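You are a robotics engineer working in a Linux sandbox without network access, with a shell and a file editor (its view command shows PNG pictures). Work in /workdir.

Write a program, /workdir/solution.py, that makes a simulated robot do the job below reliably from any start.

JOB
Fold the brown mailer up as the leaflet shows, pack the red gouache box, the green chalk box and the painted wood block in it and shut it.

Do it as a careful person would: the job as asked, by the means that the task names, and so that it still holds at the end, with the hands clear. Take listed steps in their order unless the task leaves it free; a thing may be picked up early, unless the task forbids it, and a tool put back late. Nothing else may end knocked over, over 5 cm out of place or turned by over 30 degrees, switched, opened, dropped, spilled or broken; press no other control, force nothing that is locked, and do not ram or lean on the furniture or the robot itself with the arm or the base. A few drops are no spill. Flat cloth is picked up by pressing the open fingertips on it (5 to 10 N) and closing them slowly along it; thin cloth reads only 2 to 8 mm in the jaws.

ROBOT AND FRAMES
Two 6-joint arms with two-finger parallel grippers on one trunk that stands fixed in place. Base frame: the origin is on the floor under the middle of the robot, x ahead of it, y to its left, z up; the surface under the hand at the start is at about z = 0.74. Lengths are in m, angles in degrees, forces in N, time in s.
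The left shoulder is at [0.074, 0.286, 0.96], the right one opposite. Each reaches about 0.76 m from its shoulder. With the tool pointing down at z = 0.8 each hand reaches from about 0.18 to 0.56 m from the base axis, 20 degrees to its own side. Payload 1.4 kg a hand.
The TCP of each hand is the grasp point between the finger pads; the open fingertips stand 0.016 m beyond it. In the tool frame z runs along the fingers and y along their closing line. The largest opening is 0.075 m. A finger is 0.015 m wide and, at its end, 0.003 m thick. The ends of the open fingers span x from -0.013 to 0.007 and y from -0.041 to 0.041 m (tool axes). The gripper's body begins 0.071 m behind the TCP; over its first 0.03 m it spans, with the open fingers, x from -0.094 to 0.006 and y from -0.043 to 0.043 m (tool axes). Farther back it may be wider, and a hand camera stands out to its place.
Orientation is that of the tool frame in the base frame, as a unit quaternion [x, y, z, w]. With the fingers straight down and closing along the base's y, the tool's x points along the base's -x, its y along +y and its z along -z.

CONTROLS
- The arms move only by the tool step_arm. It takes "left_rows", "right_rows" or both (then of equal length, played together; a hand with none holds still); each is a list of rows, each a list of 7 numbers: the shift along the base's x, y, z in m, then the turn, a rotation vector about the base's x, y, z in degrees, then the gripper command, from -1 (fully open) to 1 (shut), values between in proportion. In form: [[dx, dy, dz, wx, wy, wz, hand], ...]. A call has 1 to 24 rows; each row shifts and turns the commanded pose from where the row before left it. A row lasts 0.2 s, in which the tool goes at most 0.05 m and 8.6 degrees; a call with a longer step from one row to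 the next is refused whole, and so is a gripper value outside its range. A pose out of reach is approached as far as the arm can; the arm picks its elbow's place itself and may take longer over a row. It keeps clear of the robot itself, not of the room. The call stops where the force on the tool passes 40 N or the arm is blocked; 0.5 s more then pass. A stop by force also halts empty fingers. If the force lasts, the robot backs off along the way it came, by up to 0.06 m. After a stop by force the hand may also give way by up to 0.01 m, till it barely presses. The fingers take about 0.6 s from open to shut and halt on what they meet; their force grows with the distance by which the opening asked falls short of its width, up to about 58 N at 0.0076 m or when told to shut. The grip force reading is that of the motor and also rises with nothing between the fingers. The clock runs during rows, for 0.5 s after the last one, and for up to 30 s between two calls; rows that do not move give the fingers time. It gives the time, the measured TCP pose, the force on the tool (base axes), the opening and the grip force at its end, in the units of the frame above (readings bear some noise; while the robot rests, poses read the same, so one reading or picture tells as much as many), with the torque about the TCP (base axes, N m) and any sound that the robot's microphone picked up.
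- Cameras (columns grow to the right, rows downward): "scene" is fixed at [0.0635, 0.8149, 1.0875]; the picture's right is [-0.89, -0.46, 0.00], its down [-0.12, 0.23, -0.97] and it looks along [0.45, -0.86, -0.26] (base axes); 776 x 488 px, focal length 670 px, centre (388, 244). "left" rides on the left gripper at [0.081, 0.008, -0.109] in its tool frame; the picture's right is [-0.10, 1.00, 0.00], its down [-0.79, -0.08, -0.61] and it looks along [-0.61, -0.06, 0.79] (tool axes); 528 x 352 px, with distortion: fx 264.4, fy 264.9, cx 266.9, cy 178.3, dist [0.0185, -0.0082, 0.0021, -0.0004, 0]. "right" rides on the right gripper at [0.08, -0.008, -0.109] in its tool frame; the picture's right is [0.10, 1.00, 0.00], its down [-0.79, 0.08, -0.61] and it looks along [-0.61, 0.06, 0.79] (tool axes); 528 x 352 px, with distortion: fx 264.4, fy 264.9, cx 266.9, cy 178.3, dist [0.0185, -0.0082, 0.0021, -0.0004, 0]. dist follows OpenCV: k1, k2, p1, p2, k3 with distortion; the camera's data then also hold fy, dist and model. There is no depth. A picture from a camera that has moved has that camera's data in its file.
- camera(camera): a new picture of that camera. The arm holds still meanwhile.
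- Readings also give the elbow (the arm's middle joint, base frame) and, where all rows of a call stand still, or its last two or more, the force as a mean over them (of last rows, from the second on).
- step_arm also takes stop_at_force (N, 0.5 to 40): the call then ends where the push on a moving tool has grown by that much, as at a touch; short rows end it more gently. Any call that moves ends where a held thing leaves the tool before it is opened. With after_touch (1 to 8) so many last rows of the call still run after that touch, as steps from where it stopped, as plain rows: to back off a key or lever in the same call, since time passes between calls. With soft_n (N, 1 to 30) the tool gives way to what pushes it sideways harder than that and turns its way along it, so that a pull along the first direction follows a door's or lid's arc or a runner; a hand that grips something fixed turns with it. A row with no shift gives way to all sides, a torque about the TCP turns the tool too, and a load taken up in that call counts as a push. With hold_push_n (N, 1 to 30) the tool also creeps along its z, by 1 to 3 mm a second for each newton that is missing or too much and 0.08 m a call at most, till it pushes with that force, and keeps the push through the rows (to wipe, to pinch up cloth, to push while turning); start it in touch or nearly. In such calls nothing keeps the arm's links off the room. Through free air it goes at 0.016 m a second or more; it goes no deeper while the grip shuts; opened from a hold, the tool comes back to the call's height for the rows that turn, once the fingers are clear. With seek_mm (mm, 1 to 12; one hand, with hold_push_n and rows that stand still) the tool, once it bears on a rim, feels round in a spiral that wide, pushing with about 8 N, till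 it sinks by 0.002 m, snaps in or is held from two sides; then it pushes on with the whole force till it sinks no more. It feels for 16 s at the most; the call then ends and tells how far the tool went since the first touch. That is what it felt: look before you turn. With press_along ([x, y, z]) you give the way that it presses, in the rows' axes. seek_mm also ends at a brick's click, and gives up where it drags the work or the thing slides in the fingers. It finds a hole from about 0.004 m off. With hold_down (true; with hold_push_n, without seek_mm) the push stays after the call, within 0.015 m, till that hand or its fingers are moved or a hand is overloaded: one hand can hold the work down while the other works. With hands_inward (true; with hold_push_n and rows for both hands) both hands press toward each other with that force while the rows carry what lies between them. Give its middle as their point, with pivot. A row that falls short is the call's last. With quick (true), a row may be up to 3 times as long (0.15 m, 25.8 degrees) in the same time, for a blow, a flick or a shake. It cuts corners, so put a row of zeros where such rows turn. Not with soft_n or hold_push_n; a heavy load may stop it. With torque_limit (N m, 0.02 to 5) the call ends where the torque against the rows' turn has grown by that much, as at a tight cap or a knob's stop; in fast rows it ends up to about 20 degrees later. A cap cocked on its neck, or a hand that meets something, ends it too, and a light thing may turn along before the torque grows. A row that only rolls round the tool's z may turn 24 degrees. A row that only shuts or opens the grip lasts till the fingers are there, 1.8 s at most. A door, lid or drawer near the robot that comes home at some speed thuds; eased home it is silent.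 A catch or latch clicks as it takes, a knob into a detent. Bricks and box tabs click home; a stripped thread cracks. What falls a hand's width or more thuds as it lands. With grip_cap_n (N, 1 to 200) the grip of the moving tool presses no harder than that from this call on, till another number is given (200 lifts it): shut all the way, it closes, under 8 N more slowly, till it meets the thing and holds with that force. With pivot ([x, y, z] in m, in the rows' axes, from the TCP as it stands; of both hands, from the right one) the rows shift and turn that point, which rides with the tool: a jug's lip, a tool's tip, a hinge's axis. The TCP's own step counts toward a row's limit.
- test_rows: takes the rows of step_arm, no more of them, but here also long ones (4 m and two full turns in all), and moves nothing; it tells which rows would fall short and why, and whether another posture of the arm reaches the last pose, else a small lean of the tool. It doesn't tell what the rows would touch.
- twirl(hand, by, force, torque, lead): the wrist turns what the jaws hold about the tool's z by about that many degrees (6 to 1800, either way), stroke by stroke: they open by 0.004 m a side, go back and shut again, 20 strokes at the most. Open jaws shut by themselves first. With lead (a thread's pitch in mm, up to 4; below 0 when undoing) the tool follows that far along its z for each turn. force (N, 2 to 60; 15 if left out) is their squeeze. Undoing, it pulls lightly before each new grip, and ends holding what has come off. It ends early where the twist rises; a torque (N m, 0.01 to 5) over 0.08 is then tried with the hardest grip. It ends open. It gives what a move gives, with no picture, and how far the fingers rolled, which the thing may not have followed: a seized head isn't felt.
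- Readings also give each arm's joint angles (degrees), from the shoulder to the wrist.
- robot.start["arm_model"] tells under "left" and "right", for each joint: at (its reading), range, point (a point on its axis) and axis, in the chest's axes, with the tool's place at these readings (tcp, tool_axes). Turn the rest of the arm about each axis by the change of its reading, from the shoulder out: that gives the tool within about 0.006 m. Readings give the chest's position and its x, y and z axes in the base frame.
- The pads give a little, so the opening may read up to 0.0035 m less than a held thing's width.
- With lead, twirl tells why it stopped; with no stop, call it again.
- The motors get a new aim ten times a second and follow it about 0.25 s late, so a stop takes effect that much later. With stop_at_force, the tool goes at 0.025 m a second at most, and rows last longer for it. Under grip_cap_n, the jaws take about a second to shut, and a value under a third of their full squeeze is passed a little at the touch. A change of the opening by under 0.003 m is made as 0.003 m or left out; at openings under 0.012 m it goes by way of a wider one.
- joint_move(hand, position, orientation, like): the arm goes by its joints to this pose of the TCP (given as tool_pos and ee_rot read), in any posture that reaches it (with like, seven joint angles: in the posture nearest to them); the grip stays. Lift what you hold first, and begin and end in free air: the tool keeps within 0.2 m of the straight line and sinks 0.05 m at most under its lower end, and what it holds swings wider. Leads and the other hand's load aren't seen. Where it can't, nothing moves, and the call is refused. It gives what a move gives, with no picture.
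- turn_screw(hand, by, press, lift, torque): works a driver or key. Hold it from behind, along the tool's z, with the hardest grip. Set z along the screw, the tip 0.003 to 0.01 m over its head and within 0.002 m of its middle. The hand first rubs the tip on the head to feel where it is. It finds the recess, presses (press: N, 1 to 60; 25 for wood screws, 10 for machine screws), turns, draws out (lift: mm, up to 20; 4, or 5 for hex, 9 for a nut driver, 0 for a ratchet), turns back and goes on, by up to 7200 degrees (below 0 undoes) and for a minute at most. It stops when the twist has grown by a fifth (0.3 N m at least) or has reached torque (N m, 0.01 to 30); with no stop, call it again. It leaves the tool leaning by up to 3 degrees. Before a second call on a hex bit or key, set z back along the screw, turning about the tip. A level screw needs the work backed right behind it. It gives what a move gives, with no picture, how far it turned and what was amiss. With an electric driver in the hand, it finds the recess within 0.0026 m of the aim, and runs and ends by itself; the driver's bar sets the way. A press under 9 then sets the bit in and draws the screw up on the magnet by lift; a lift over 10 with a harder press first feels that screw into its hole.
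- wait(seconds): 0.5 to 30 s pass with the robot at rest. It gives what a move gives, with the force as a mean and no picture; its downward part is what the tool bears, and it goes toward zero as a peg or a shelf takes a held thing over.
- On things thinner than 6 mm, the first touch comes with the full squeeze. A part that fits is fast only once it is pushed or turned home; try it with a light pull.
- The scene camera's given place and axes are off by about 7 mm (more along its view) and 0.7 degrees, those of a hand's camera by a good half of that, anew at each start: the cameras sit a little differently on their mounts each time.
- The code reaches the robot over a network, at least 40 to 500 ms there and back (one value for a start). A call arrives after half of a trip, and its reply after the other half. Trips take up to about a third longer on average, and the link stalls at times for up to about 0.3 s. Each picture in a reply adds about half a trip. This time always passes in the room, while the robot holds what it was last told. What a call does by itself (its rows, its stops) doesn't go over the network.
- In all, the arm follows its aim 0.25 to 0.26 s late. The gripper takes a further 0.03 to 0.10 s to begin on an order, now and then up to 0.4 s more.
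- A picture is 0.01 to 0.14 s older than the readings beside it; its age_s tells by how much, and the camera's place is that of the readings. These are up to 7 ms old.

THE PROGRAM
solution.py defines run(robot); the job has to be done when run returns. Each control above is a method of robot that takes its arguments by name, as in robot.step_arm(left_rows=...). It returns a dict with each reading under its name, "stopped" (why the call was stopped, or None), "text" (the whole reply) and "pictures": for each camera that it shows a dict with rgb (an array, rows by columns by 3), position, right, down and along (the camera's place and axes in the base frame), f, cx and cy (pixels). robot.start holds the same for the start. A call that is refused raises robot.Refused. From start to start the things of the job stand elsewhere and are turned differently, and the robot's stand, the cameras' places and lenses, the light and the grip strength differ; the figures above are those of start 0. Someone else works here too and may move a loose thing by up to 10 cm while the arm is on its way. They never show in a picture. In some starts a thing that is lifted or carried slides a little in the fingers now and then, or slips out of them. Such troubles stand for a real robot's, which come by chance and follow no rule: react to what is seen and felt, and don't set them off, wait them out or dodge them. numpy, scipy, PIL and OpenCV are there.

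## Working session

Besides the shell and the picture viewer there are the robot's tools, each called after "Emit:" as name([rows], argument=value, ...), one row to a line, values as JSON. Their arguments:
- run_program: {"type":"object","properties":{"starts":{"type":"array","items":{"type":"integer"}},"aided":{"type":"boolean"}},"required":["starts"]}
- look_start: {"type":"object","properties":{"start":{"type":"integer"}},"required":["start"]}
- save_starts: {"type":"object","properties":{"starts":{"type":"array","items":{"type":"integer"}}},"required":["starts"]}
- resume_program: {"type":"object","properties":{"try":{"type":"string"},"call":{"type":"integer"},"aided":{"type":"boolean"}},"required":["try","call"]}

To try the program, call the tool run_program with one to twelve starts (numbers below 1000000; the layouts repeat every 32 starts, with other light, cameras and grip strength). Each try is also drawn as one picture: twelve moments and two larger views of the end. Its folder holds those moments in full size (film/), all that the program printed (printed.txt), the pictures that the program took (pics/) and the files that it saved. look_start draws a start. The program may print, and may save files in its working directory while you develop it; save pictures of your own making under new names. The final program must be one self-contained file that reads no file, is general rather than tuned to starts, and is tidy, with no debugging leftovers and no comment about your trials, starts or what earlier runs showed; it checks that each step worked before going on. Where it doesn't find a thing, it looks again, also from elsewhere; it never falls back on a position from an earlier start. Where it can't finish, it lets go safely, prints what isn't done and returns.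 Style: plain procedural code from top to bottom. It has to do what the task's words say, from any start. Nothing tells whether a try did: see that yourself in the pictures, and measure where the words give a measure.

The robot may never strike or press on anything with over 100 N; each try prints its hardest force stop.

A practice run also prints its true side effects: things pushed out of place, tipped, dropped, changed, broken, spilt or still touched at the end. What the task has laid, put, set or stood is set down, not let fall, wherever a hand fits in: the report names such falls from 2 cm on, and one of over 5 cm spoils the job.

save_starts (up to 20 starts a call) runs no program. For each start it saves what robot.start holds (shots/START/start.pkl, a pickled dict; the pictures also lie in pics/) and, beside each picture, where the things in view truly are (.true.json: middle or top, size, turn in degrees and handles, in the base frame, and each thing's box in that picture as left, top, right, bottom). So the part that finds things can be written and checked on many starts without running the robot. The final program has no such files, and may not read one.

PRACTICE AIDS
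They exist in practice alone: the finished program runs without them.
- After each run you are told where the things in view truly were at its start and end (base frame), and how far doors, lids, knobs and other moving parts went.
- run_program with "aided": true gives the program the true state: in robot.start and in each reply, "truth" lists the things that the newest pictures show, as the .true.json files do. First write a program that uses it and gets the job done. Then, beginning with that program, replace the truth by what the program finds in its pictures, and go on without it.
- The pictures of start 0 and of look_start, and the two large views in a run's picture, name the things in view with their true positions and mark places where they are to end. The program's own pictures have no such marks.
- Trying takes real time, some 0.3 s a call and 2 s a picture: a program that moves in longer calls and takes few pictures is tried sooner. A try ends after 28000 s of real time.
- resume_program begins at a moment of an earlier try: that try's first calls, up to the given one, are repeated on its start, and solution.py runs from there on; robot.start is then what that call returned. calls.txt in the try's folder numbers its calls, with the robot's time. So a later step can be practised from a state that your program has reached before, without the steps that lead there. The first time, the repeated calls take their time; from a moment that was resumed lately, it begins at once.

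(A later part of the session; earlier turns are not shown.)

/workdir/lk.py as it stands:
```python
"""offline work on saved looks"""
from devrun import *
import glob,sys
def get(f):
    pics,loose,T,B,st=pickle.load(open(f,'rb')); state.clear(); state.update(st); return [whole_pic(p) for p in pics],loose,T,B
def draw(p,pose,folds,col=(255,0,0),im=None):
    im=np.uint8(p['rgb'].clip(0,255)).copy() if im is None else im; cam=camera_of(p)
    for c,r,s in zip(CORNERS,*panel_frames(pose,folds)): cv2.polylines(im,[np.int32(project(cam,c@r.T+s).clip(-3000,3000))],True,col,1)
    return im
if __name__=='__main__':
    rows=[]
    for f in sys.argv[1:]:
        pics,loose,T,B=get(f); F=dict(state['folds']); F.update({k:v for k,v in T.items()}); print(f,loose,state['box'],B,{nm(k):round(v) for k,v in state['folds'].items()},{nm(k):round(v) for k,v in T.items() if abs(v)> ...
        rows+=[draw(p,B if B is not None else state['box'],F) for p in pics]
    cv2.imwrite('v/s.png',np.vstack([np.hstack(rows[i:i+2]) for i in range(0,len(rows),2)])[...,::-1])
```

```bash
cd /workdir; sed -n 420,803p steps.py
```

```text
    note('under', hand)
    overfold_wall(hand, 45, (62, 40))
    move(hand, key(hand, 10, 190, 60, 40), key(hand, 0, 280, 120, 30))
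    move(-hand, key(-hand, 0, 25, CARD + 3, 55, rows=3), key(-hand, 0, 120, 70, 55))
    note('free', hand)


def over_lid(hand):
    """The way of the hand on the lid's side over the standing lid to the middle of the box."""
    return [key(hand, 0, 240, 270, 25, 35), key(hand, 0, 0, 275, 10, 38), key(hand, 0, -25, 200, 0, 30)]


def fold_front_wall():
    hand = -state['lid_hand']
    if state['folds']['front'] > 70 and look_at_walls()[0] > 70:
        return True
    state['folds']['front'] = 81
    move(hand, key(hand, 20, 240, 90, 40))
    move(-hand, *over_lid(-hand), key(-hand, -20, -20, 40, 0, 30), *hold(-hand, -20, 20, 0, 30, over=30))
    note('hold', -hand)
    move(hand, key(hand, 20, 150, 60, 45), key(hand, 20, 145, 25, 45), key(hand, 20, 140, 8, 45), on_wall(hand, 10, 45, 58, rows=2))
    overfold_wall(hand, 25, (48, 48))
    move(hand, key(hand, 10, 130, 110, 30), key(hand, 0, 260, 130, 30))
    move(-hand, *rise(-hand, 30), key(-hand, -20, -20, 60, 0, 30), *over_lid(-hand)[::-1])
    note('free', hand)


def turn_box():
    """Takes the front wall and turns the box so that the lid is at the far side."""
    hand = state['lid_hand']
    if abs(wrap(state['box'][2] + 90)) < 45:
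        look_at_box(['front', 'back'])
        return True
    grip = lambda up, gap, out=-58, **more: key(hand, -35, out, up, 0, 20, gap=gap, **more)
    move_both({hand: over_lid(hand), -hand: [key(-hand, 0, 330, 150, 20)]})
    move(hand, grip(110, 0, -20), grip(110, 70, -52), grip(42, 70, -52), grip(42, 10, -56, rows=5))
    shut(hand, 25)
    note('grip', hand)
    need(pinching(hand, 1), 'the fingers missed the front wall')
    first, aim = state['box'], state[hand]['aim']
    change = np.r_[[392, 0] - first[:2], wrap(-90 - first[2])]
    middle = np.r_[first[:2], 0]
    move(hand, *[dict(at=middle + np.r_[t * change[:2], 0] + rot_z(t * change[2]) @ (aim['at'] - middle), rot=rot_z(t * change[2]) @ aim['rot'])
                 for t in np.linspace(0, 1, 21)[1:]])
    state['box'] = first + change
    move(hand, dict(gap=40, rows=4), *rise(hand, 130))
    note('turned', hand)


def on_ear(end, angle, wall, up, reach=38):
    """A point just outside the ear of the back wall (end 1) or of the front wall (end -1): ahead, out, up."""
    inward = reach * sin(angle) - 4 * cos(angle)
    return end * (56.5 + up * cos(wall) - inward * sin(wall)), 87.4 + reach * cos(angle) + 4 * sin(angle), 1.5 + up * sin(wall) + inward * cos(wall)


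def sweep_back_ear(hand):
    """The push stays low, where it folds the ear sooner than its wall."""
    def sweeping(a):
        tip = on_ear(1, a, np.interp(a, [90, 168], [80, 60]), np.interp(a, [30, 80, 115, 150], [21, 28, 28, 23]), np.interp(a, [20, 60, 100, 140], [30, 23, 23, 35]))
        return key(hand, *tip, np.interp(a, [70, 130], [58, 46]), np.interp(a, [20, 120], [-6, 35]), np.interp(a, [60, 130], [0, 35]))

    move(hand, key(hand, 20, 220, 80, 50, 10), key(hand, 92, 190, 35, 58, 0), key(hand, 90, 120, 23, 58, -3, step=15))
    for part in np.split(np.linspace(0, 160, 24), 6):
        move(hand, *map(sweeping, part))
        note('sweep', hand)
    settle(hand)
    pause(3)
    note('dwelt', hand)
    move(hand, *map(sweeping, (145, 130, 110, 90)), key(hand, 5, 150, 55, 50, 25, 10))
    note('free', hand)


def erect_back_wall(hand):
    """A fingertip behind the lid's wing brings the back wall up again."""
    on_wing = lambda angle, out=115, **more: key(hand, 60 + 120 * cos(angle), out, 120 * sin(angle), 58, 12, **more)
    move(hand, key(hand, 40, 230, 100, 50, 10), on_wing(40, 190), *map(on_wing, range(40, 93, 4)), dict(rows=3))
    move(hand, on_wing(68, step=8), on_wing(68, 200), aside(hand))
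    state['folds']['back'] = 79
    note('erect', hand)


def pinch_front_ear(hand):
    """One finger sweeps the ear round, then both pinch it against the wall."""
    def far_finger(ahead, out, up, gap, pitch=0, spin=-90, **more):
        return key(hand, ahead, out, up, 49, pitch, spin, gap, finger=1, **more)

    sweeping = lambda a, *pose, **pace: far_finger(*on_ear(-1, a, 82, 24, np.interp(a, [30, 70], [41, 33])), *pose, **pace)
    move(hand, far_finger(0, 190, 70, 0, 0), far_finger(-65, 165, 35, 0, 5, -100), far_finger(-85, 150, 28, 0, 10, -112), far_finger(-85, 131, 26, 0, 15, -112, step=15),
         *[sweeping(a, 0, 20, -112) for a in np.linspace(0, 56, 8)])
    note('sweep', hand)
    move(hand, sweeping(56, 0))
    note('turn', hand)
    move(hand, sweeping(56, 60, rows=10))
    note('open', hand)
    for part in np.split(np.linspace(62, 115, 9), 3):
        move(hand, *[sweeping(a, 60) for a in part])
        note('sweep', hand)
    move(hand, far_finger(-32, 60, 22, 40, rows=4), far_finger(-51, 56, 22, 10, rows=5), dict(rows=6))
    note('over', hand)
    move(hand, far_finger(-25, 70, 22, 50, rows=5), far_finger(-22, 100, 22, 54, rows=3), far_finger(-22, 150, 70, 54))
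    note('free', hand)


def fold_ears(hand):
    folds, front, back = state['folds'], ('front ear', -hand), ('back ear', -hand)
    if back in folds:
        look_at_box(['front', 'back', front, back])
        folds = state['folds']
    if min(folds.get(front, 0), folds.get(back, 0)) > 65:
        return True
    inside = lambda ahead, up, out=52, **more: key(-hand, ahead, out, up, 10, 30, -25, **more)
    move_both({-hand: [inside(-30, 105), *hold(-hand, 3, 52, 10, 30, -25, over=60)], hand: [key(hand, -20, 190, 120, 30, 20)]})
    note('hold', -hand)
    if folds['back'] < 73:
        erect_back_wall(hand)
    if folds.get(back, 0) <= 65:
        folds[back] = 86
        sweep_back_ear(hand)
    if folds.get(front, 0) <= 65:
        folds[front] = 86
        pinch_front_ear(hand)
    erect_back_wall(hand)
    move(-hand, inside(3, 10, rows=2), inside(0, 60), inside(-30, 105, 60), aside(-hand))


def bearing(hand, ahead, top, gap, pitch=47, force=0, drag=0, out=87.4, share=1, lean=0, **more):
    """Fingers astride a side of the box; ahead, out and top are the place of the palm's edge."""
    return key(hand, *([ahead, out, top] - tool_axes(hand, lean, pitch) @ PALM * [1, hand, 1]), lean, pitch,
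               gap=gap, push=(drag, 0, -force), contact=share * PALM, **more)


def hold_astride(hand, force):
    k = lambda up, **more: key(hand, 0, 84, up, 3, 30, gap=50, **more)
    return [key(hand, -25, 87, 105, 3, 32, gap=50), k(65), k(25), k(12, rows=2), k(CARD, step=3), k(CARD, push=(0, 0, -force), rows=3)]


def draw_ears_down(hand):
    """Stands both walls upright: the palm drags the front ear along, then the fingers draw the back ear down."""
    move(hand, dict(push=np.zeros(3), rows=2), bearing(hand, -61, 86, 34, 42), bearing(hand, -61, 82, 28, 53), bearing(hand, -61, 73, 28, 53, step=3),
         bearing(hand, -61, 73, 28, 53, 3, rows=2))
    move(hand, bearing(hand, -46, 70, 28, 53, 4, 1, step=4))
    note('drag', hand)
    move(hand, bearing(hand, -46, 70, 0, 53, 4, rows=3), dict(rows=4), grip_cap_n=14)
    move(hand, bearing(hand, -46, 69, 0, 41, 16, share=0.6, rows=6), dict(rows=2))
    note('stroke', hand)


def astride(hand, outer, inner, ahead=0, pitch=32, **more):
    """outer, inner: the tips of the two fingers at a side wall, as out and up."""
    (out, up), (across, higher) = np.add(outer, inner) / 2, np.subtract(inner, outer)
    return key(hand, ahead, out, up, np.degrees(np.arctan2(higher, -across)), pitch, gap=np.hypot(across, higher), **more)


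def scoop_side(hand):
    scooping = lambda angle: key(hand, -10, 90.7 + 108 * cos(angle), 1.5 + 108 * sin(angle), 48, 15 + angle / 6, gap=np.clip(angle - 35, 0, 52), finger=-1)
    move(hand, key(hand, -10, 275, 45, 48, 15), key(hand, -10, 270, 25, 48, 15, rows=4), key(hand, -10, 252, 8, 48, 15, rows=4), dict(scooping(3), step=12),
         *map(scooping, range(10, 86, 5)), astride(hand, (99, 58), (62, 102), rows=3))
    note('in', hand)


def gather_side(hand):
    """Takes up a side that has been rolled before and has sprung half open."""
    move(hand, astride(hand, (215, 90), (170, 140), -10, 25), astride(hand, (175, 25), (140, 90), -10, 25, step=15), astride(hand, (130, 40), (95, 105), -5, 28, step=8),
         astride(hand, (99, 52), (60, 105), step=8))
    note('gather', hand)


def press_crest(hand):
    """The palm bears on the crest of the rolled side while the fingers knead it, till the tabs click into their slots."""
    crest = lambda top, gap, force=0, out=87, **more: bearing(hand, -40, top, gap, 47, force, out=out, **more)
    move(hand, astride(hand, (95, 36), (66, 36), 28, 47, rows=3), crest(82, 24, out=84, rows=3), crest(76, 24, 5, 84, rows=3), crest(75, 24, 12, 86, rows=2), grip_cap_n=50)
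    for _ in range(4):
        for squeeze, keys in [(50, [crest(75, 0, 14, 89, rows=4), dict(rows=2)]),
                              (4, [crest(74, 0, 14, 90, rows=3), crest(72, 0, 28, 92, rows=4), crest(72, 0, 28, 88, lean=-7, rows=5), dict(rows=3)]),
                              (50, [crest(72, 18, 28, 92, rows=4), dict(rows=2)]),
                              (50, [crest(72, 0, 24, lean=-3, rows=4), dict(rows=2)]),
                              (12, [crest(72, 0, 28, 82, lean=-8, rows=5), dict(rows=3)]),
                              (50, [crest(72, 20, 24, 78, lean=-7, rows=6), dict(rows=2)])]:
            move(hand, *keys, grip_cap_n=squeeze)
            note('crest', hand)
            if state['clicks'] or read_gap(hand) < 2 * CARD:
                return


def leave_side(hand):
    move(hand, dict(push=np.zeros(3), gap=max(26, state[hand]['aim']['gap']), rows=5), key(hand, 5, 87.3, 70, 0, 40, gap=32), key(hand, -25, 87.3, 105, 0, 35, gap=32), aside(hand))


def fold_side(hand):
    """First lifts the side's edge off the table, so that a finger can get under it. Then rolls the side over the ears and locks it."""
    outer, top, inner = [(name, -hand) for name in ('outer', 'top', 'inner')]
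    clicked = state['folds'].get(top) == 90
    look_at_box([outer, inner] if inner in state['folds'] else ['front', 'back'])
    folds = state['folds']
    if clicked and folds[outer] > 75:
        folds.update({outer: 90, inner: 90})
        return True
    flat = folds.get(outer, 0) < 25 and folds.get(inner, 0) < 8
    move_both({-hand: hold_astride(-hand, 20 if flat else 15), hand: [key(hand, -29, 220, 120, 15, 20, gap=60)]})
    note('hold', -hand)
    if flat:
        folds.update({outer: 0, inner: 15})
        lift_edge(hand, -29, 165, 72.5, 18, 76)
        leave_side(-hand)
        return False
    (gather_side if folds[outer] > 25 else scoop_side)(hand)
    folds.update({outer: 50, top: 30, inner: 73})
    state['clicks'] = 0
    move(hand, astride(hand, (99, 52), (48, 86), 5, 35, rows=3))
    note('level', hand)
    if folds.get(('top', hand)) != 90:
        draw_ears_down(-hand)
    move(hand, astride(hand, (99, 48), (46, 62), 15, 40, rows=3), astride(hand, (98, 42), (50, 46), 26, 46, rows=3))
    note('rolled', hand)
    press_crest(hand)
    leave_side(hand)
    leave_side(-hand)
    note('left', 2)
    if state['clicks']:
        folds.update(dict.fromkeys([outer, top, inner, 'front', 'back', ('front ear', -hand), ('back ear', -hand)], 90))


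def look_into_box(hand, item, floor):
    """Tells whether the item lies in the box."""
    move(hand, key(hand, -30, 60, 170, 15, 10, -80, OPEN))
    picture = take_picture(hand)
    score, pose = search_item(item, picture, state['box'], 45, floor)
    note('inbox', hand); state['packed'](item, score, pose, picture)
    move(hand, aside(hand))
    return score > 0.5


def pack(item, floor):
    """Lays the item in the middle of the box, on what lies there already."""
    look_at_box([], [(-70, 150, 170, 10, 15, -50)])
    hand, heading, pitch = pick_up(item)
    if pitch != PACKING_PITCH:
        put_aside(item, hand, heading, pitch)
        return False
    carrying = lambda ahead, out, up, **pace: key(hand, ahead, out, up, 0, PACKING_PITCH, **pace)
    move(hand, dict(rot=carrying(0, 0, 0)['rot']), carrying(-25, 190, 35, step=25), carrying(-25, 165, 97), carrying(-25, 0, 97, step=25), carrying(0, 0, 92))
    note('carry', hand)
    if holding(hand, item):
        move(hand, carrying(0, 0, floor + 22, step=15), carrying(0, 0, floor + 5, step=3), dict(rows=2))
        note('down', hand)
    move(hand, dict(gap=ITEMS[item][1] + 24), dict(rows=2), key(hand, -5, 0, 100, 0, PACKING_PITCH, gap=OPEN))
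    return look_into_box(hand, item, floor)


def on_lid(lid, tuck, reach, off):
    """Ahead and up of a point off the outside of the tuck (reach from its crease) or of the lid (reach below 0)."""
    slope = lid + tuck * (reach > 0)
    return np.array([56.5 - 109.6 * sin(lid) - reach * sin(slope) + off * cos(slope), 70.7 + 109.6 * cos(lid) + reach * cos(slope) + off * sin(slope)])


def look_at_lid(*loose):
    return look_at_box(list(loose), [(-10, 230, 210, 15, 0, -85, OPEN), (-70, 230, 210, 15, 15, -50, OPEN)])


def fold_tuck(hand):
    """The other hand reaches over the flat wing and pinches the edge of the lid, while a fingertip sweeps the tuck round."""
    def sweeping(tuck, out=45, force=0):
        ahead, up = on_lid(0, tuck, 48, 7.5)
        return key(hand, ahead, out, up, 70, np.interp(tuck, [0, 70], [26, 10]), -90, push=(-force * cos(tuck), 0, -force * sin(tuck)), tilt=np.interp(tuck, [0, 140], [-45, 20]))

    if look_at_lid('tuck')[0] > 55:
        return True
    state['folds']['tuck'] = 70
    at_lid = lambda out, gap, **more: key(-hand, 55, out, 125 + (out - 68) / 3, 72, 3, -90, gap, **more)
    move(-hand, key(-hand, 20, 210, 150, 50, 15, -55, 60), at_lid(170, 66), at_lid(68, 66, step=20), at_lid(68, 10, rows=6))
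    shut(-hand, 25)
    note('clamp', -hand)
    need(pinching(-hand, 1), 'the fingers missed the lid')
    move(hand, key(hand, 40, 190, 190, 55, 15, -50), sweeping(-30, 130), sweeping(-30), *[sweeping(a, force=np.interp(a, [0, 40], [0, 3.5])) for a in np.linspace(-20, 125, 17)])
    note('swept', hand)
    move(hand, sweeping(125, force=3.5 + np.clip((trailing(hand)[2] - 5) / 5, 0, 3)), dict(rows=5))
    note('dwelt', hand)
    move(hand, *map(sweeping, np.linspace(120, 45, 6)), sweeping(45, 130))
    move(-hand, at_lid(68, 50, rows=4), at_lid(170, 50))
    note('free', hand)


def at_wing(hand, angle, gap, reach=42, **more):
    """The nearer fingertip on the outside of the wing as it stands at this angle."""
    return key(hand, 55 - reach * sin(angle) + 3 * cos(angle), 79.7 + reach * cos(angle) + 2 * sin(angle), 112, 76, 3, -90, gap, finger=-1, **more)


def fold_wing(hand):
    """The other hand holds the front wall. One finger sweeps the wing round, then both pinch it against the lid."""
    wing = 'wing', -hand
    if wing in state['folds']:
        look_at_lid(wing)
    state['folds'][wing] = 30
    at_front = lambda up, gap, **more: key(-hand, -56.5, 45 + (up - 48) / 2, up, 35, 0, -90, gap, **more)
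    move_both({-hand: [at_front(125, 44), at_front(48, 44, step=15), at_front(48, 10, rows=4)], hand: [key(hand, 20, 220, 160, 50, 15, -55)]})
    shut(-hand, 25)
    note('front', -hand)
    need(pinching(-hand, 1), 'the fingers missed the front wall')
    move(hand, at_wing(hand, -25, 0, 105), at_wing(hand, -50, 0, 55),
         *[at_wing(hand, a, np.interp(a, [45, 85, 125], [0, 66, 58])) for a in np.linspace(-35, 45, 9)])
    note('sweep', hand)
    move(hand, *[at_wing(hand, a, np.interp(a, [45, 85, 125], [0, 66, 58])) for a in np.linspace(55, 125, 8)])
    note('sweep', hand)
    move(hand, at_wing(hand, 168, 13, 27, rows=7))
    shut(hand, 10)
    note('pinch', hand)
    folded = read_gap(hand) > CARD + 1
    move(hand, at_wing(hand, 125, 58, rows=6), at_wing(hand, 85, 62, rows=4), key(hand, 20, 170, 130, 70, 8, -80, 60), key(hand, -20, 230, 150, 40, 15, -55))
    move(-hand, at_front(48, 40, rows=4), at_front(125, 40), key(-hand, -50, 200, 170, 30, 0, -85))
    note('left', 2)
    if folded:
        state['folds'][wing] = 100
    return folded


def around_tuck(hand, lid, tuck, reach, above=0, squeeze=0, press=0, stiffen=0, **pace):
    """One fingertip on the lid and one on the tuck, this far from their crease. press pushes them on, stiffen pushes along the lid."""
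    tilt = lid + tuck / 2 - 90
    outward = np.array([-sin(tilt), cos(tilt)])
    on_top, on_tuck = on_lid(lid, tuck, -reach, 1.5), on_lid(lid, tuck, reach, 1.5)
    ahead, up = (on_top + on_tuck) / 2 + (6 + above) * outward
    force = stiffen * np.array([sin(lid), -cos(lid)]) - press * outward
    return key(hand, ahead, 52, up, 70, 7, -90, min(np.linalg.norm(on_top - on_tuck) + above - squeeze, OPEN), push=(force[0], 0, force[1]), tilt=tilt, **pace)


def on_top_of_lid(hand, lid, tilt=8, gap=OPEN, force=0, **pace):
    ahead, up = on_lid(lid, 0, -35, 1.5) + 6 * np.array([-sin(tilt), cos(tilt)])
    return key(hand, ahead, 52, up, 70, 7, -90, gap, finger=1, push=(-force * cos(lid), 0, -force * sin(lid)), tilt=tilt, **pace)


def lid_in_grip(hand, lid):
    """The lid's angle, as told by the place and the opening of the fingers around the tuck's crease."""
    ahead, _, up = (read_tip(hand)[0] - place(hand, 56.5, 0, 70.7)) @ rot_z(wrap(state['box'][2], 90))
    tilt, beyond = lid + TUCK_STOP / 2 - 90, read_gap(hand) / 2 * np.tan(np.radians(TUCK_STOP / 2)) - 8.7
    return np.degrees(np.arctan2(beyond * sin(tilt) - ahead, up + beyond * cos(tilt)))


def lead_tuck_in(hand, first):
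    """Pinches the tuck against the wings and lowers the lid till the tuck's edge is behind the front wall. If it lands on the wall, takes it anew."""
    around = lambda *shape, **pace: around_tuck(hand, *shape, **pace)
    move(hand, key(hand, 40 - first, 170, 220, 55, 15, -50, 60), around(first, 72, 42, 45))
    for harder in (0, 1, 2):
        start, caught = np.array([first + 2, 72, 42, 0, 0, 0, 0]), np.array([first / 2 + 24, TUCK_STOP, 40, 0, 5 + 3 * harder, 1.7, 2.5 + harder])
        over_wall = caught + [22 - first / 2, 0, -5, 0, 0, 0, -1.2]
        move(hand, around(first, 72, 42, 8, step=12), around(*start, rows=2),
             *[around(*shape) for shape in start + np.minimum(np.outer(np.linspace(0.1, 1, 10), [1, 1, 1, 1, 1, 2, 2]), 1) * (caught - start)], grip_cap_n=10)
        note('V', hand)
        move(hand, *[around(*shape) for shape in np.linspace(caught, over_wall, 8)[1:]], grip_cap_n=10)
        note('L46', hand)
        move(hand, *[around(lid, *over_wall[1:]) for lid in range(48, 71, 2)], grip_cap_n=10)
        note('L70 %.0f' % lid_in_grip(hand, 70), hand)
        if lid_in_grip(hand, 70) > 64:
            return
        first = 28
        move(hand, around(40, *over_wall[1:5], rows=6), around(first, 80, 40, 8, rows=6))
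    raise Trouble('the tuck did not pass the front wall')


def shut_lid(hand):
    first = look_at_lid('lid', 'tuck')[0]
    if first > 72:
        return True
    state['folds'].update(lid=30, tuck=65)
    lead_tuck_in(hand, np.clip(first, 0, 45))
    state['folds'].update(lid=90, tuck=90)
    on_top = lambda *pose, **more: on_top_of_lid(hand, *pose, **more)
    move(hand, on_top(71, 24, 41, 4, rows=3), on_top(73, 8, 52, 4.5, rows=4), on_top(76, 6, 64, 4.5, rows=3), grip_cap_n=10)
    note('open', hand)
    move(hand, *[on_top(lid, force=5) for lid in range(78, 91, 3)], on_top(91, force=9, rows=3))
    note('down', hand)
    pause(8)
    move(hand, on_top(90, rows=3), on_top(84, rows=4), on_top(70, rows=3), key(hand, -30, 170, 130, 50, 15, -50))
    note('free', hand)


def jobs():
    floors = CARD + np.cumsum([0] + [height for _, _, height, _ in ITEMS.values()])
    return [('turn', 'turning the blank', turn_blank), ('edge', "lifting the front wall's edge", start_front_wall), ('back', 'folding the back wall', fold_back_wall),
            ('front', 'folding the front wall', fold_front_wall), ('box', 'turning the box', turn_box),
            *[('ears%+d' % hand, 'folding the %s ears' % HANDS[hand], fold_ears, hand) for hand in HANDS],
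            *[('side%+d' % hand, 'locking the %s side' % HANDS[hand], fold_side, hand) for hand in HANDS],
            *[(item[:3], 'packing the ' + item, pack, item, floor) for item, floor in zip(ITEMS, floors)],
            ('tuck', 'folding the tuck', fold_tuck, 1), *[('wing%+d' % hand, 'folding the %s wing' % HANDS[hand], fold_wing, hand) for hand in HANDS],
            ('shut', 'shutting the lid', shut_lid, -1)]
```

```bash
cd /workdir; cat devrun.py; cat lk3.py; cat solution.py; cat dry.py; cat lk2.py; ls runs | tail -30
```

```text
"""dev wrapper for the real simulator (and the stand-in)"""
import os,time,pickle,traceback,numpy as np
np.set_printoptions(precision=1,suppress=True,linewidth=200)
import steps
from steps import *
SH={'front wall':'F','back wall':'B','lid':'Lid','tuck flap':'T','left ':'l','right ':'r','front ear':'fe','back ear':'be','outer wall':'O','wall top':'t','inner wall':'I','lid wing':'W'}
def short(n):
    n=n[13:]
    for a,b in SH.items():
        if n==a or (a not in('lid',) and a in n): n=n.replace(a,b)
    return n
def truth(): return state['reply'].get('truth') or []
def true_of(name):
    for t in truth():
        if t['name']==name: return np.array([t['centre'][0]*1000,t['centre'][1]*1000,t['yaw']])
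def box_truth(): return true_of('brown mailer')
def true_folds():
    o={}
    for t in truth():
        n=t['name'][13:]
        if 'now' in t and t['name'].startswith('brown mailer '):
            s=1 if n.startswith('right') else -1 if n.startswith('left') else 0; n=n.split(' ',1)[1] if s else n
            n={'front wall':'front','back wall':'back','tuck flap':'tuck','outer wall':'outer','wall top':'top','inner wall':'inner','lid wing':'wing'}.get(n,n); o[(n,s) if s else n]=t['now']
    return o
LAST={}; SHOW=[0]; EXACT=[]
def note(tag,hand=None):
    o='%3d %3.0f %-6s'%(state['robot'].ncalls,state['reply']['time'],tag); Rb=rot_z(wrap(state['box'][2],90)) if 'box' in state else np.eye(3); I=lambda v:'('+','.join('%d'%round(x) for x in v)+')'
    for h in ([hand] if hand in(1,-1) else list(HANDS) if hand==2 else []):
        p,R=read_tip(h); a=state[h]['aim']; m=np.array([1,h,1])
        o+=' %s e%s w%.0f F%s g%.0f'%(HANDS[h][0],I((p-a['at'])@Rb*m),np.linalg.norm(turn_vector(R@a['rot'].T)),I(reading(h,'contact_force')@Rb*m),read_gap(h))
    for t in truth():
        if 'now' in t and abs(t['now']-LAST.get(t['name'],0))>1.5: o+=' %s=%d'%(short(t['name']),round(t['now'])); LAST[t['name']]=t['now']
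    if EXACT and tag=='crest': T=true_folds(); o+=' |'+' '.join('%.1f'%T[n,-hand] if (n,-hand) in T else '-' for n in('outer','top','inner'))+'|'
    b=box_truth()
    if b is not None and 'box' in state:
        d=b-state['box']; d[2]=wrap(d[2])
        if np.abs(d-LAST.get('box',0)).max()>1: o+=' box'+I(d); LAST['box']=d
    for t in truth():
        if t['name']=='brown mailer' and t.get('tilt'): o+=' tilt%d'%t['tilt']
    if state.get('margin',99)<6: o+=' margin%d'%state['margin']
    state['margin']=99; r=state['robot']
    o+=' '.join(getattr(r,'heard',[])); r.heard=[]
    if type(r).__name__=='Sim':
        if getattr(r,'clear',999)<45: o+=' CLEAR%d'%r.clear
        r.clear=999; t=r.touch; r.touch={}; g={}
        for (a,b),f in t.items():
            if f>.3 and (hand not in(1,-1) or a.startswith(HANDS[hand]) or 'finger' not in a or b not in('base',)):
                k=a[0]+a.split()[-1].replace('finger','f').split('.')[0]+'|'+(short(' '*13+b) if 'finger' not in b else b); g[k]=max(g.get(k,0),f)
        o+='  {'+' '.join('%s %.0f'%x for x in g.items() if x[1]>SHOW[0])+'}'
        o+=' <'+' '.join('%s|%s %.0f'%(short(' '*13+a),short(' '*13+b),f) for (a,b),f in getattr(r,'cards',{}).items() if f>max(1,SHOW[0]))+'>'; r.cards={(0,0):0}
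    print(o,flush=True)
import motion
steps.note=motion.note=note
class Proxy:
    def __init__(s,r,n): s.r=r; s.ncalls=n; s.heard=[]; s.Refused=r.Refused; s.start=r.start
    def call(s,name,**kw):
        assert time.time()-T0[0]<LIMIT[0],'out of real time'
        o=getattr(s.r,name)(**kw); s.ncalls+=1
        if name=='camera': SEEN.append(o.get('truth') or [])
        s.heard+=[' ['+l[:70]+']' for l in o['text'].split('\n') if any(w in l.lower() for w in('sound','hear','microphone','click','thud','snap'))]; return o
    def step_arm(s,**k): return s.call('step_arm',**k)
    def camera(s,**k): return s.call('camera',**k)
    def wait(s,**k): return s.call('wait',**k)
    def joint_move(s,**k): return s.call('joint_move',**k)
def begin(robot,resume=None):
    state.clear(); LAST.clear(); hooks()
    if resume:
        n,st=pickle.load(open('/workdir/runs/%s/%s.pkl'%resume,'rb')); state.update(st,robot=Proxy(robot,n))
        for h in HANDS: state[h]['aim'].setdefault('contact',np.zeros(3)); state[h]['command']=(*state[h]['command'][:2],state[h]['aim']['gap'])
        if 'truth' in robot.start: state['reply']['truth']=robot.start['truth']
    else:
        state.update(robot=robot if type(robot).__name__=='Sim' else Proxy(robot,0),reply=robot.start)
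        for h in HANDS:
            if robot.start['pictures']: start_arm(h)
            else: state[h]=dict(offsets=np.zeros(6),shift=np.zeros(3)); start_from_readings(h)
def keep(): return {k:(dict(v,pictures={}) if k=='reply' else v) for k,v in state.items() if k not in('robot','dev') and not callable(v)}
def mark(name):
    pickle.dump((state['robot'].ncalls,keep()),open(name+'.pkl','wb')); print('MARK',name,'call',state['robot'].ncalls,'real %.0f'%(time.time()-T0[0]))
T0=[0]; LIMIT=[7000]
def guarded(robot,f,resume=None):
    T0[0]=time.time(); begin(robot,resume)
    try: f()
    except Exception: print(traceback.format_exc()[-900:]); mark('failed')
    finally: print('\n'*3000)
def snap(hand=None):
    return state['robot'].camera(camera=HANDS.get(hand,'scene'))
# stand-in
def local(s,exact=True):
    begin(s)
    if exact:
        for h in HANDS: state[h]['offsets']=s.off[HANDS[h]].copy(); start_from_readings(h)
        state['box']=box_truth()
def save(name):
    s=state['robot']; pickle.dump((s.snapshot(),s.vis,keep()),open('/workdir/states/'+name,'wb'))
def load(name):
    from sim import Sim
    snap,vis,st=pickle.load(open('/workdir/states/'+name,'rb')); s=Sim.__new__(Sim); s.__dict__.update(snap); s.vis=vis; s.film=[]; s.hook=None; s.filmdt=None
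    state.clear(); state.update(st,robot=s); hooks(); return s
FAR=[(.33,-.45,0),(.5,-.45,0),(.45,.52,0)]
def look(loose,name=None,**kw):
    pics=look_at_box(loose,**kw); T=true_folds(); note('look')
    print('      agree',state['agree'],' '.join('%s %.0f/%s'%(k if isinstance(k,str) else k[0]+'%+d'%k[1],state['folds'][k],'%.0f'%T[k] if k in T else '?') for k in loose))
    if name: pickle.dump((pics,T,box_truth(),{k:v for k,v in state.items() if k not in('robot','dev')}),open(name+'.pics','wb'))
def known():
    state['folds'].update(true_folds())
def preset(folds,box=(.4,0,-90),**kw):
    """stand-in with creases already set: name -> (largest angle, angle now)"""
    from sim import Sim
    import mujoco
    s=Sim(15,mailer=box,items=kw.pop('items',FAR),render=kw.pop('render',False),**kw)
    for h in HANDS: pass
    local(s); move_both({h:[key(h,-40,230,150,20,20)] for h in HANDS})
    for n,(mx,now) in folds.items():
        for c in [c for c in s.cr if c==n or c.split(' ',1)[-1]==n]:
            i=s.cr.index(c); s.amax[i]=np.radians(mx); s.d.qpos[s.ca[i]]=np.radians(now); s.rest[i]=max(np.radians(now*.84),.57*np.radians(mx)-.15); s.anchor[i]=np.radians(now)+.02
    mujoco.mj_forward(s.m,s.d); pause(.5); state['box']=box_truth(); state['folds']=true_folds(); note('preset'); return s
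WALLS={'front wall':(160,89),'back wall':(162,90),'tuck flap':(70,10)}
EARS=dict(WALLS,**{'front ear':(160,85),'back ear':(145,82)})
def full(tag='full',cams=(None,1,-1)):
    T={}
    for c in cams:
        for t in snap(c).get('truth') or []: T[t['name']]=t
    state['reply']['truth']=list(T.values()); LAST.clear(); note(tag)
TRAY=dict(WALLS,**{'front wall':(142,90),'back wall':(142,90),'front ear':(160,90),'back ear':(145,90),'outer wall':(92,90),'wall top':(90,90),'inner wall':(125,90)})
STACK=[(.405,0,0,.0032),(.405,0,0,.0204),(.405,0,0,.0366)]

SEEN=[]; OVERRIDE=[True]; SCENE=[]
def merge(n):
    T={t['name']:t for t in truth()}
    for L in SEEN[-n:]: T.update({t['name']:t for t in L})
    if T: state['reply']['truth']=list(T.values())
def nm(k): return k if isinstance(k,str) else k[0]+'%+d'%k[1]
def dump(tag,*data):
    if type(state['robot']).__name__!='Sim': pickle.dump((*data,{k:v for k,v in keep().items() if k not in('table','work area','reply')}),open('%s%03d.pics'%(tag,state['robot'].ncalls),'wb'))
def half(p): return dict(p,rgb=cv2.imencode('.jpg',np.uint8(p['rgb'].round()),[1,98,cv2.IMWRITE_JPEG_SAMPLING_FACTOR,cv2.IMWRITE_JPEG_SAMPLING_FACTOR_444])[1],warmth=0,blueness=0)
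def whole_pic(p):
    rgb=np.float32(cv2.imdecode(p['rgb'],1)); c=state[p['hand']]['table_colour']; S=rgb.sum(2)+20
    return dict(p,rgb=rgb,warmth=((rgb[...,0]-rgb[...,1])/S-c[0])/.105,blueness=((rgb[...,2]-rgb[...,1])/S-c[1])/.105)
def looked(pics,loose,pose,folds,agree,n):
    merge(len(pics)); T=true_folds(); B=box_truth(); dump('look',list(map(half,pics)),loose,T,B); bad=''
    txt=' '.join('%s %.0f/%s'%(nm(k),folds[k],'%.0f'%T[k] if k in T else '?') for k in loose)
    if B is not None:
        d=pose-B; d[2]=wrap(d[2]); txt+=' err%s'%d
        if np.hypot(*d[:2])>18 or abs(d[2])>5: bad=' WRONG POSE'; pose=B.copy() if OVERRIDE else pose
    for k in loose:
        if k in T and abs(T[k]-folds[k])>15: bad+=' WRONG '+nm(k); folds[k]=T[k] if OVERRIDE else folds[k]
    if SCENE and type(state['robot']).__name__!='Sim': snap(); merge(1)
    state['box']=pose; note('look'); print('         agree %d/%d'%(agree,n),txt,bad,flush=True); return pose,folds
def item_err(item,pose):
    t=true_of(item)
    if t is None: return '?'
    d=pose-t; d[2]=wrap(d[2],180); return str(d)
def hovered(item,score,pic): merge(1); dump('item',half(pic),item,true_of(item)); print('         %s score %.2f at %s err %s grip %s'%(item[:5],score,state['items'][item],item_err(item,state['items'][item]),np.array(grip_for(state['items'][item]))))
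def packed(item,score,pose,pic):
    merge(1); dump('in',half(pic),item,true_of(item)); t=true_of(item); B=box_truth()
    print('         %s score %.2f err %s'%(item[:5],score,item_err(item,pose)),'' if t is None or B is None else 'from box %s'%np.r_[(t-B)[:2],wrap(t[2]-B[2]-90,180)],[(round(x['centre'][2]*1000-740),x.get('tilt',0)) for x in truth() if x['name']==item])
def surveyed():
    merge(4); print('         edge',state['edge'],'far',state['far'],'lid hand',state['lid_hand'],'box',state['box'],*['%s %.2f %s'%(i[:3],s,item_err(i,p)) for i,(s,p) in state['found'].items()])
    m=np.dstack([state['table']*120,state['table']*120+state['work area']*100,state['work area']*100]).astype('u1')
    for p in state['items'].values(): m[distance_to(p)<25]=255
    cv2.imwrite('map.png',m[::-1,::-1])
def hooks(): state.update(looked=looked,hovered=hovered,packed=packed,surveyed=surveyed)
def whole(first=None,last=None,tries=4):
    if not first: survey(); mark('survey'); clear_work_area(); mark('cleared')
    J=jobs(); names=[j[0] for j in J]
    for name,what,*job in J[names.index(first) if first else 0:names.index(last)+1 if last else None]:
        print('==',name); EXACT[:]=[1]*name.startswith('side'); SCENE[:]=[1]*(name[:4] in('tuck','wing','shut')); persist(what,*job,tries=tries); mark(name)
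    if not last: withdraw(); full('end')
def which(robot,cands):
    """the (run, mark) whose reply is the one that this resumed run starts with"""
    for c in cands:
        n,st=pickle.load(open('/workdir/runs/%s/%s.pkl'%c[:2],'rb'))
        if np.allclose(st['reply']['left_tool_pos'],robot.start['left_tool_pos'],atol=6e-4) and abs(st['reply']['time']-robot.start['time'])<1: return c
    raise SystemExit('no mark fits')
def resumed(robot,cands,tries=1):
    c=which(robot,cands); print('began',time.strftime('%X'),c); guarded(robot,lambda:whole(*c[2:],tries=tries),c[:2])
from lk2 import *
def panel_map(camera,frames,rays):
    nearness,labels=np.zeros(rays.shape[:2],np.float32),np.zeros(rays.shape[:2],np.uint8)
    for i,(corners,rot,shift) in enumerate(zip(CORNERS,*frames),1):
        mask=np.zeros_like(labels)
        cv2.fillPoly(mask,[np.int32(4*project(camera,corners@rot.T+shift).clip(-3000,3000))],1,shift=3)
        at=np.nonzero(mask); near=rays[at]@rot[:,2]/((shift-camera[0])@rot[:,2]); front=near>nearness[at]
        at=at[0][front],at[1][front]; nearness[at]=near[front]; labels[at]=i
    return labels
def scan(pics,pose,folds,name,lam=1.5,cap=.6):
    V=[]
    for p in pics:
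        cam=camera_of(p); fx,fy,cx,cy=cam[2][:4]; r,c=np.indices(p['warmth'].shape)[:,::2,::2]
        rays=np.dstack([(c-cx)/fx,(r-cy)/fy,np.ones(r.shape)])@cam[1].T
        card=card_coloured(p); V.append((cam,rays,card[::2,::2],(np.float32(card&before_table(p))-bare_table(p))[::2,::2],np.log(p['rgb'].mean(2)[::2,::2]+10)))
    A=np.arange(-6,121,6); S=[]
    for a in A:
        fr=panel_frames(pose,{**folds,name:a}); s=0; u=0
        for cam,rays,card,seen,light in V:
            L=panel_map(cam,fr,rays); s+=seen[L>0].sum(); m=card&(L>0); l=L[m]; v=light[m]
            mean=np.bincount(l,v)/np.maximum(np.bincount(l),1); u+=np.minimum(abs(v-mean[l]),cap).sum()
        S.append((s,u))
    return A,np.array(S)
if __name__=='__main__':
  for f in [f for a in sys.argv[1:] for f in sorted(glob.glob(a))]:
    pics,loose,T,B=get(f); state['table']=table_of(f)
    if not loose: continue
    pose,folds,agree=est(pics,loose); t=time.time(); o=''
    for k in loose:
        if k not in T: continue
        A,S=scan(pics,pose,folds,k); R=[A[(S[:,0]-l*S[:,1]).argmax()] for l in(0,1,2,3,5)]
        o+=' | %s %.0f: %.0f %s'%(nm(k),T[k],folds[k],' '.join('%d'%x for x in R))+('!!' if abs(R[2]-T[k])>12 else '')
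    print(f[5:-5],o,'%.1fs'%(time.time()-t),flush=True)
import sys,os; sys.path.insert(0,'/workdir')
from devrun import *
def go(): state['adrift']=True; whole('tuck',tries=1)
def run(robot): guarded(robot,go,('058_start0','gre'))
"""run solution.py on the stand-in through the same wrapper"""
import sys,os,runpy; sys.path.insert(0,'/workdir')
from sim import Sim
n=int(sys.argv[1]); d='/tmp/dry%d'%n
os.makedirs(d,exist_ok=True); os.chdir(d)
import devrun
s=Sim(n,err=1,seed=n); s.cards={(0,0):0}; devrun.SHOW[0]=4
mark=devrun.mark
def both(name): mark(name); devrun.save('d%d_%s'%(n,name))
devrun.mark=both
runpy.run_path('/workdir/solution.py')['run'](s)
from lk import *
import re
def table_of(f):
    n=re.search(r'start(\d+)',f)[1]; d=os.path.dirname(f)
    g=d+'/cleared.pkl'; g=g if os.path.exists(g) else '/workdir/runs/050_start%s/cleared.pkl'%n
    return pickle.load(open(g,'rb'))[1]['table']
def est(pics,loose): return fit_mailer(pics,*search_mailer(pics,state['box'],state['folds'],loose),dict.fromkeys(loose,8))
if __name__=='__main__':
  for f in [f for a in sys.argv[1:] for f in sorted(glob.glob(a))]:
    pics,loose,T,B=get(f); state['table']=table_of(f); t=time.time()
    pose,folds,agree=est(pics,loose); d=pose-B if B is not None else np.zeros(3); d[2]=wrap(d[2])
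    print(f[5:-5],agree,d,' '.join('%s %.0f/%s%s'%(nm(k),folds[k],'%.0f'%T[k] if k in T else '?','!!' if k in T and abs(T[k]-folds[k])>12 else '') for k in loose),'%.1fs'%(time.time()-t),flush=True)
045_start15
046_start15
047_start15
048_start15
049_start15
050_start0
050_start1
050_start10
050_start11
050_start2
050_start3
050_start4
050_start5
050_start6
050_start7
050_start8
050_start9
051_start3
052_start0
053_start0
054_start0
055_start0
055_start15
055_start7
056_start0
057_start3
058_start0
059_start0
060_start0
061_start0
```

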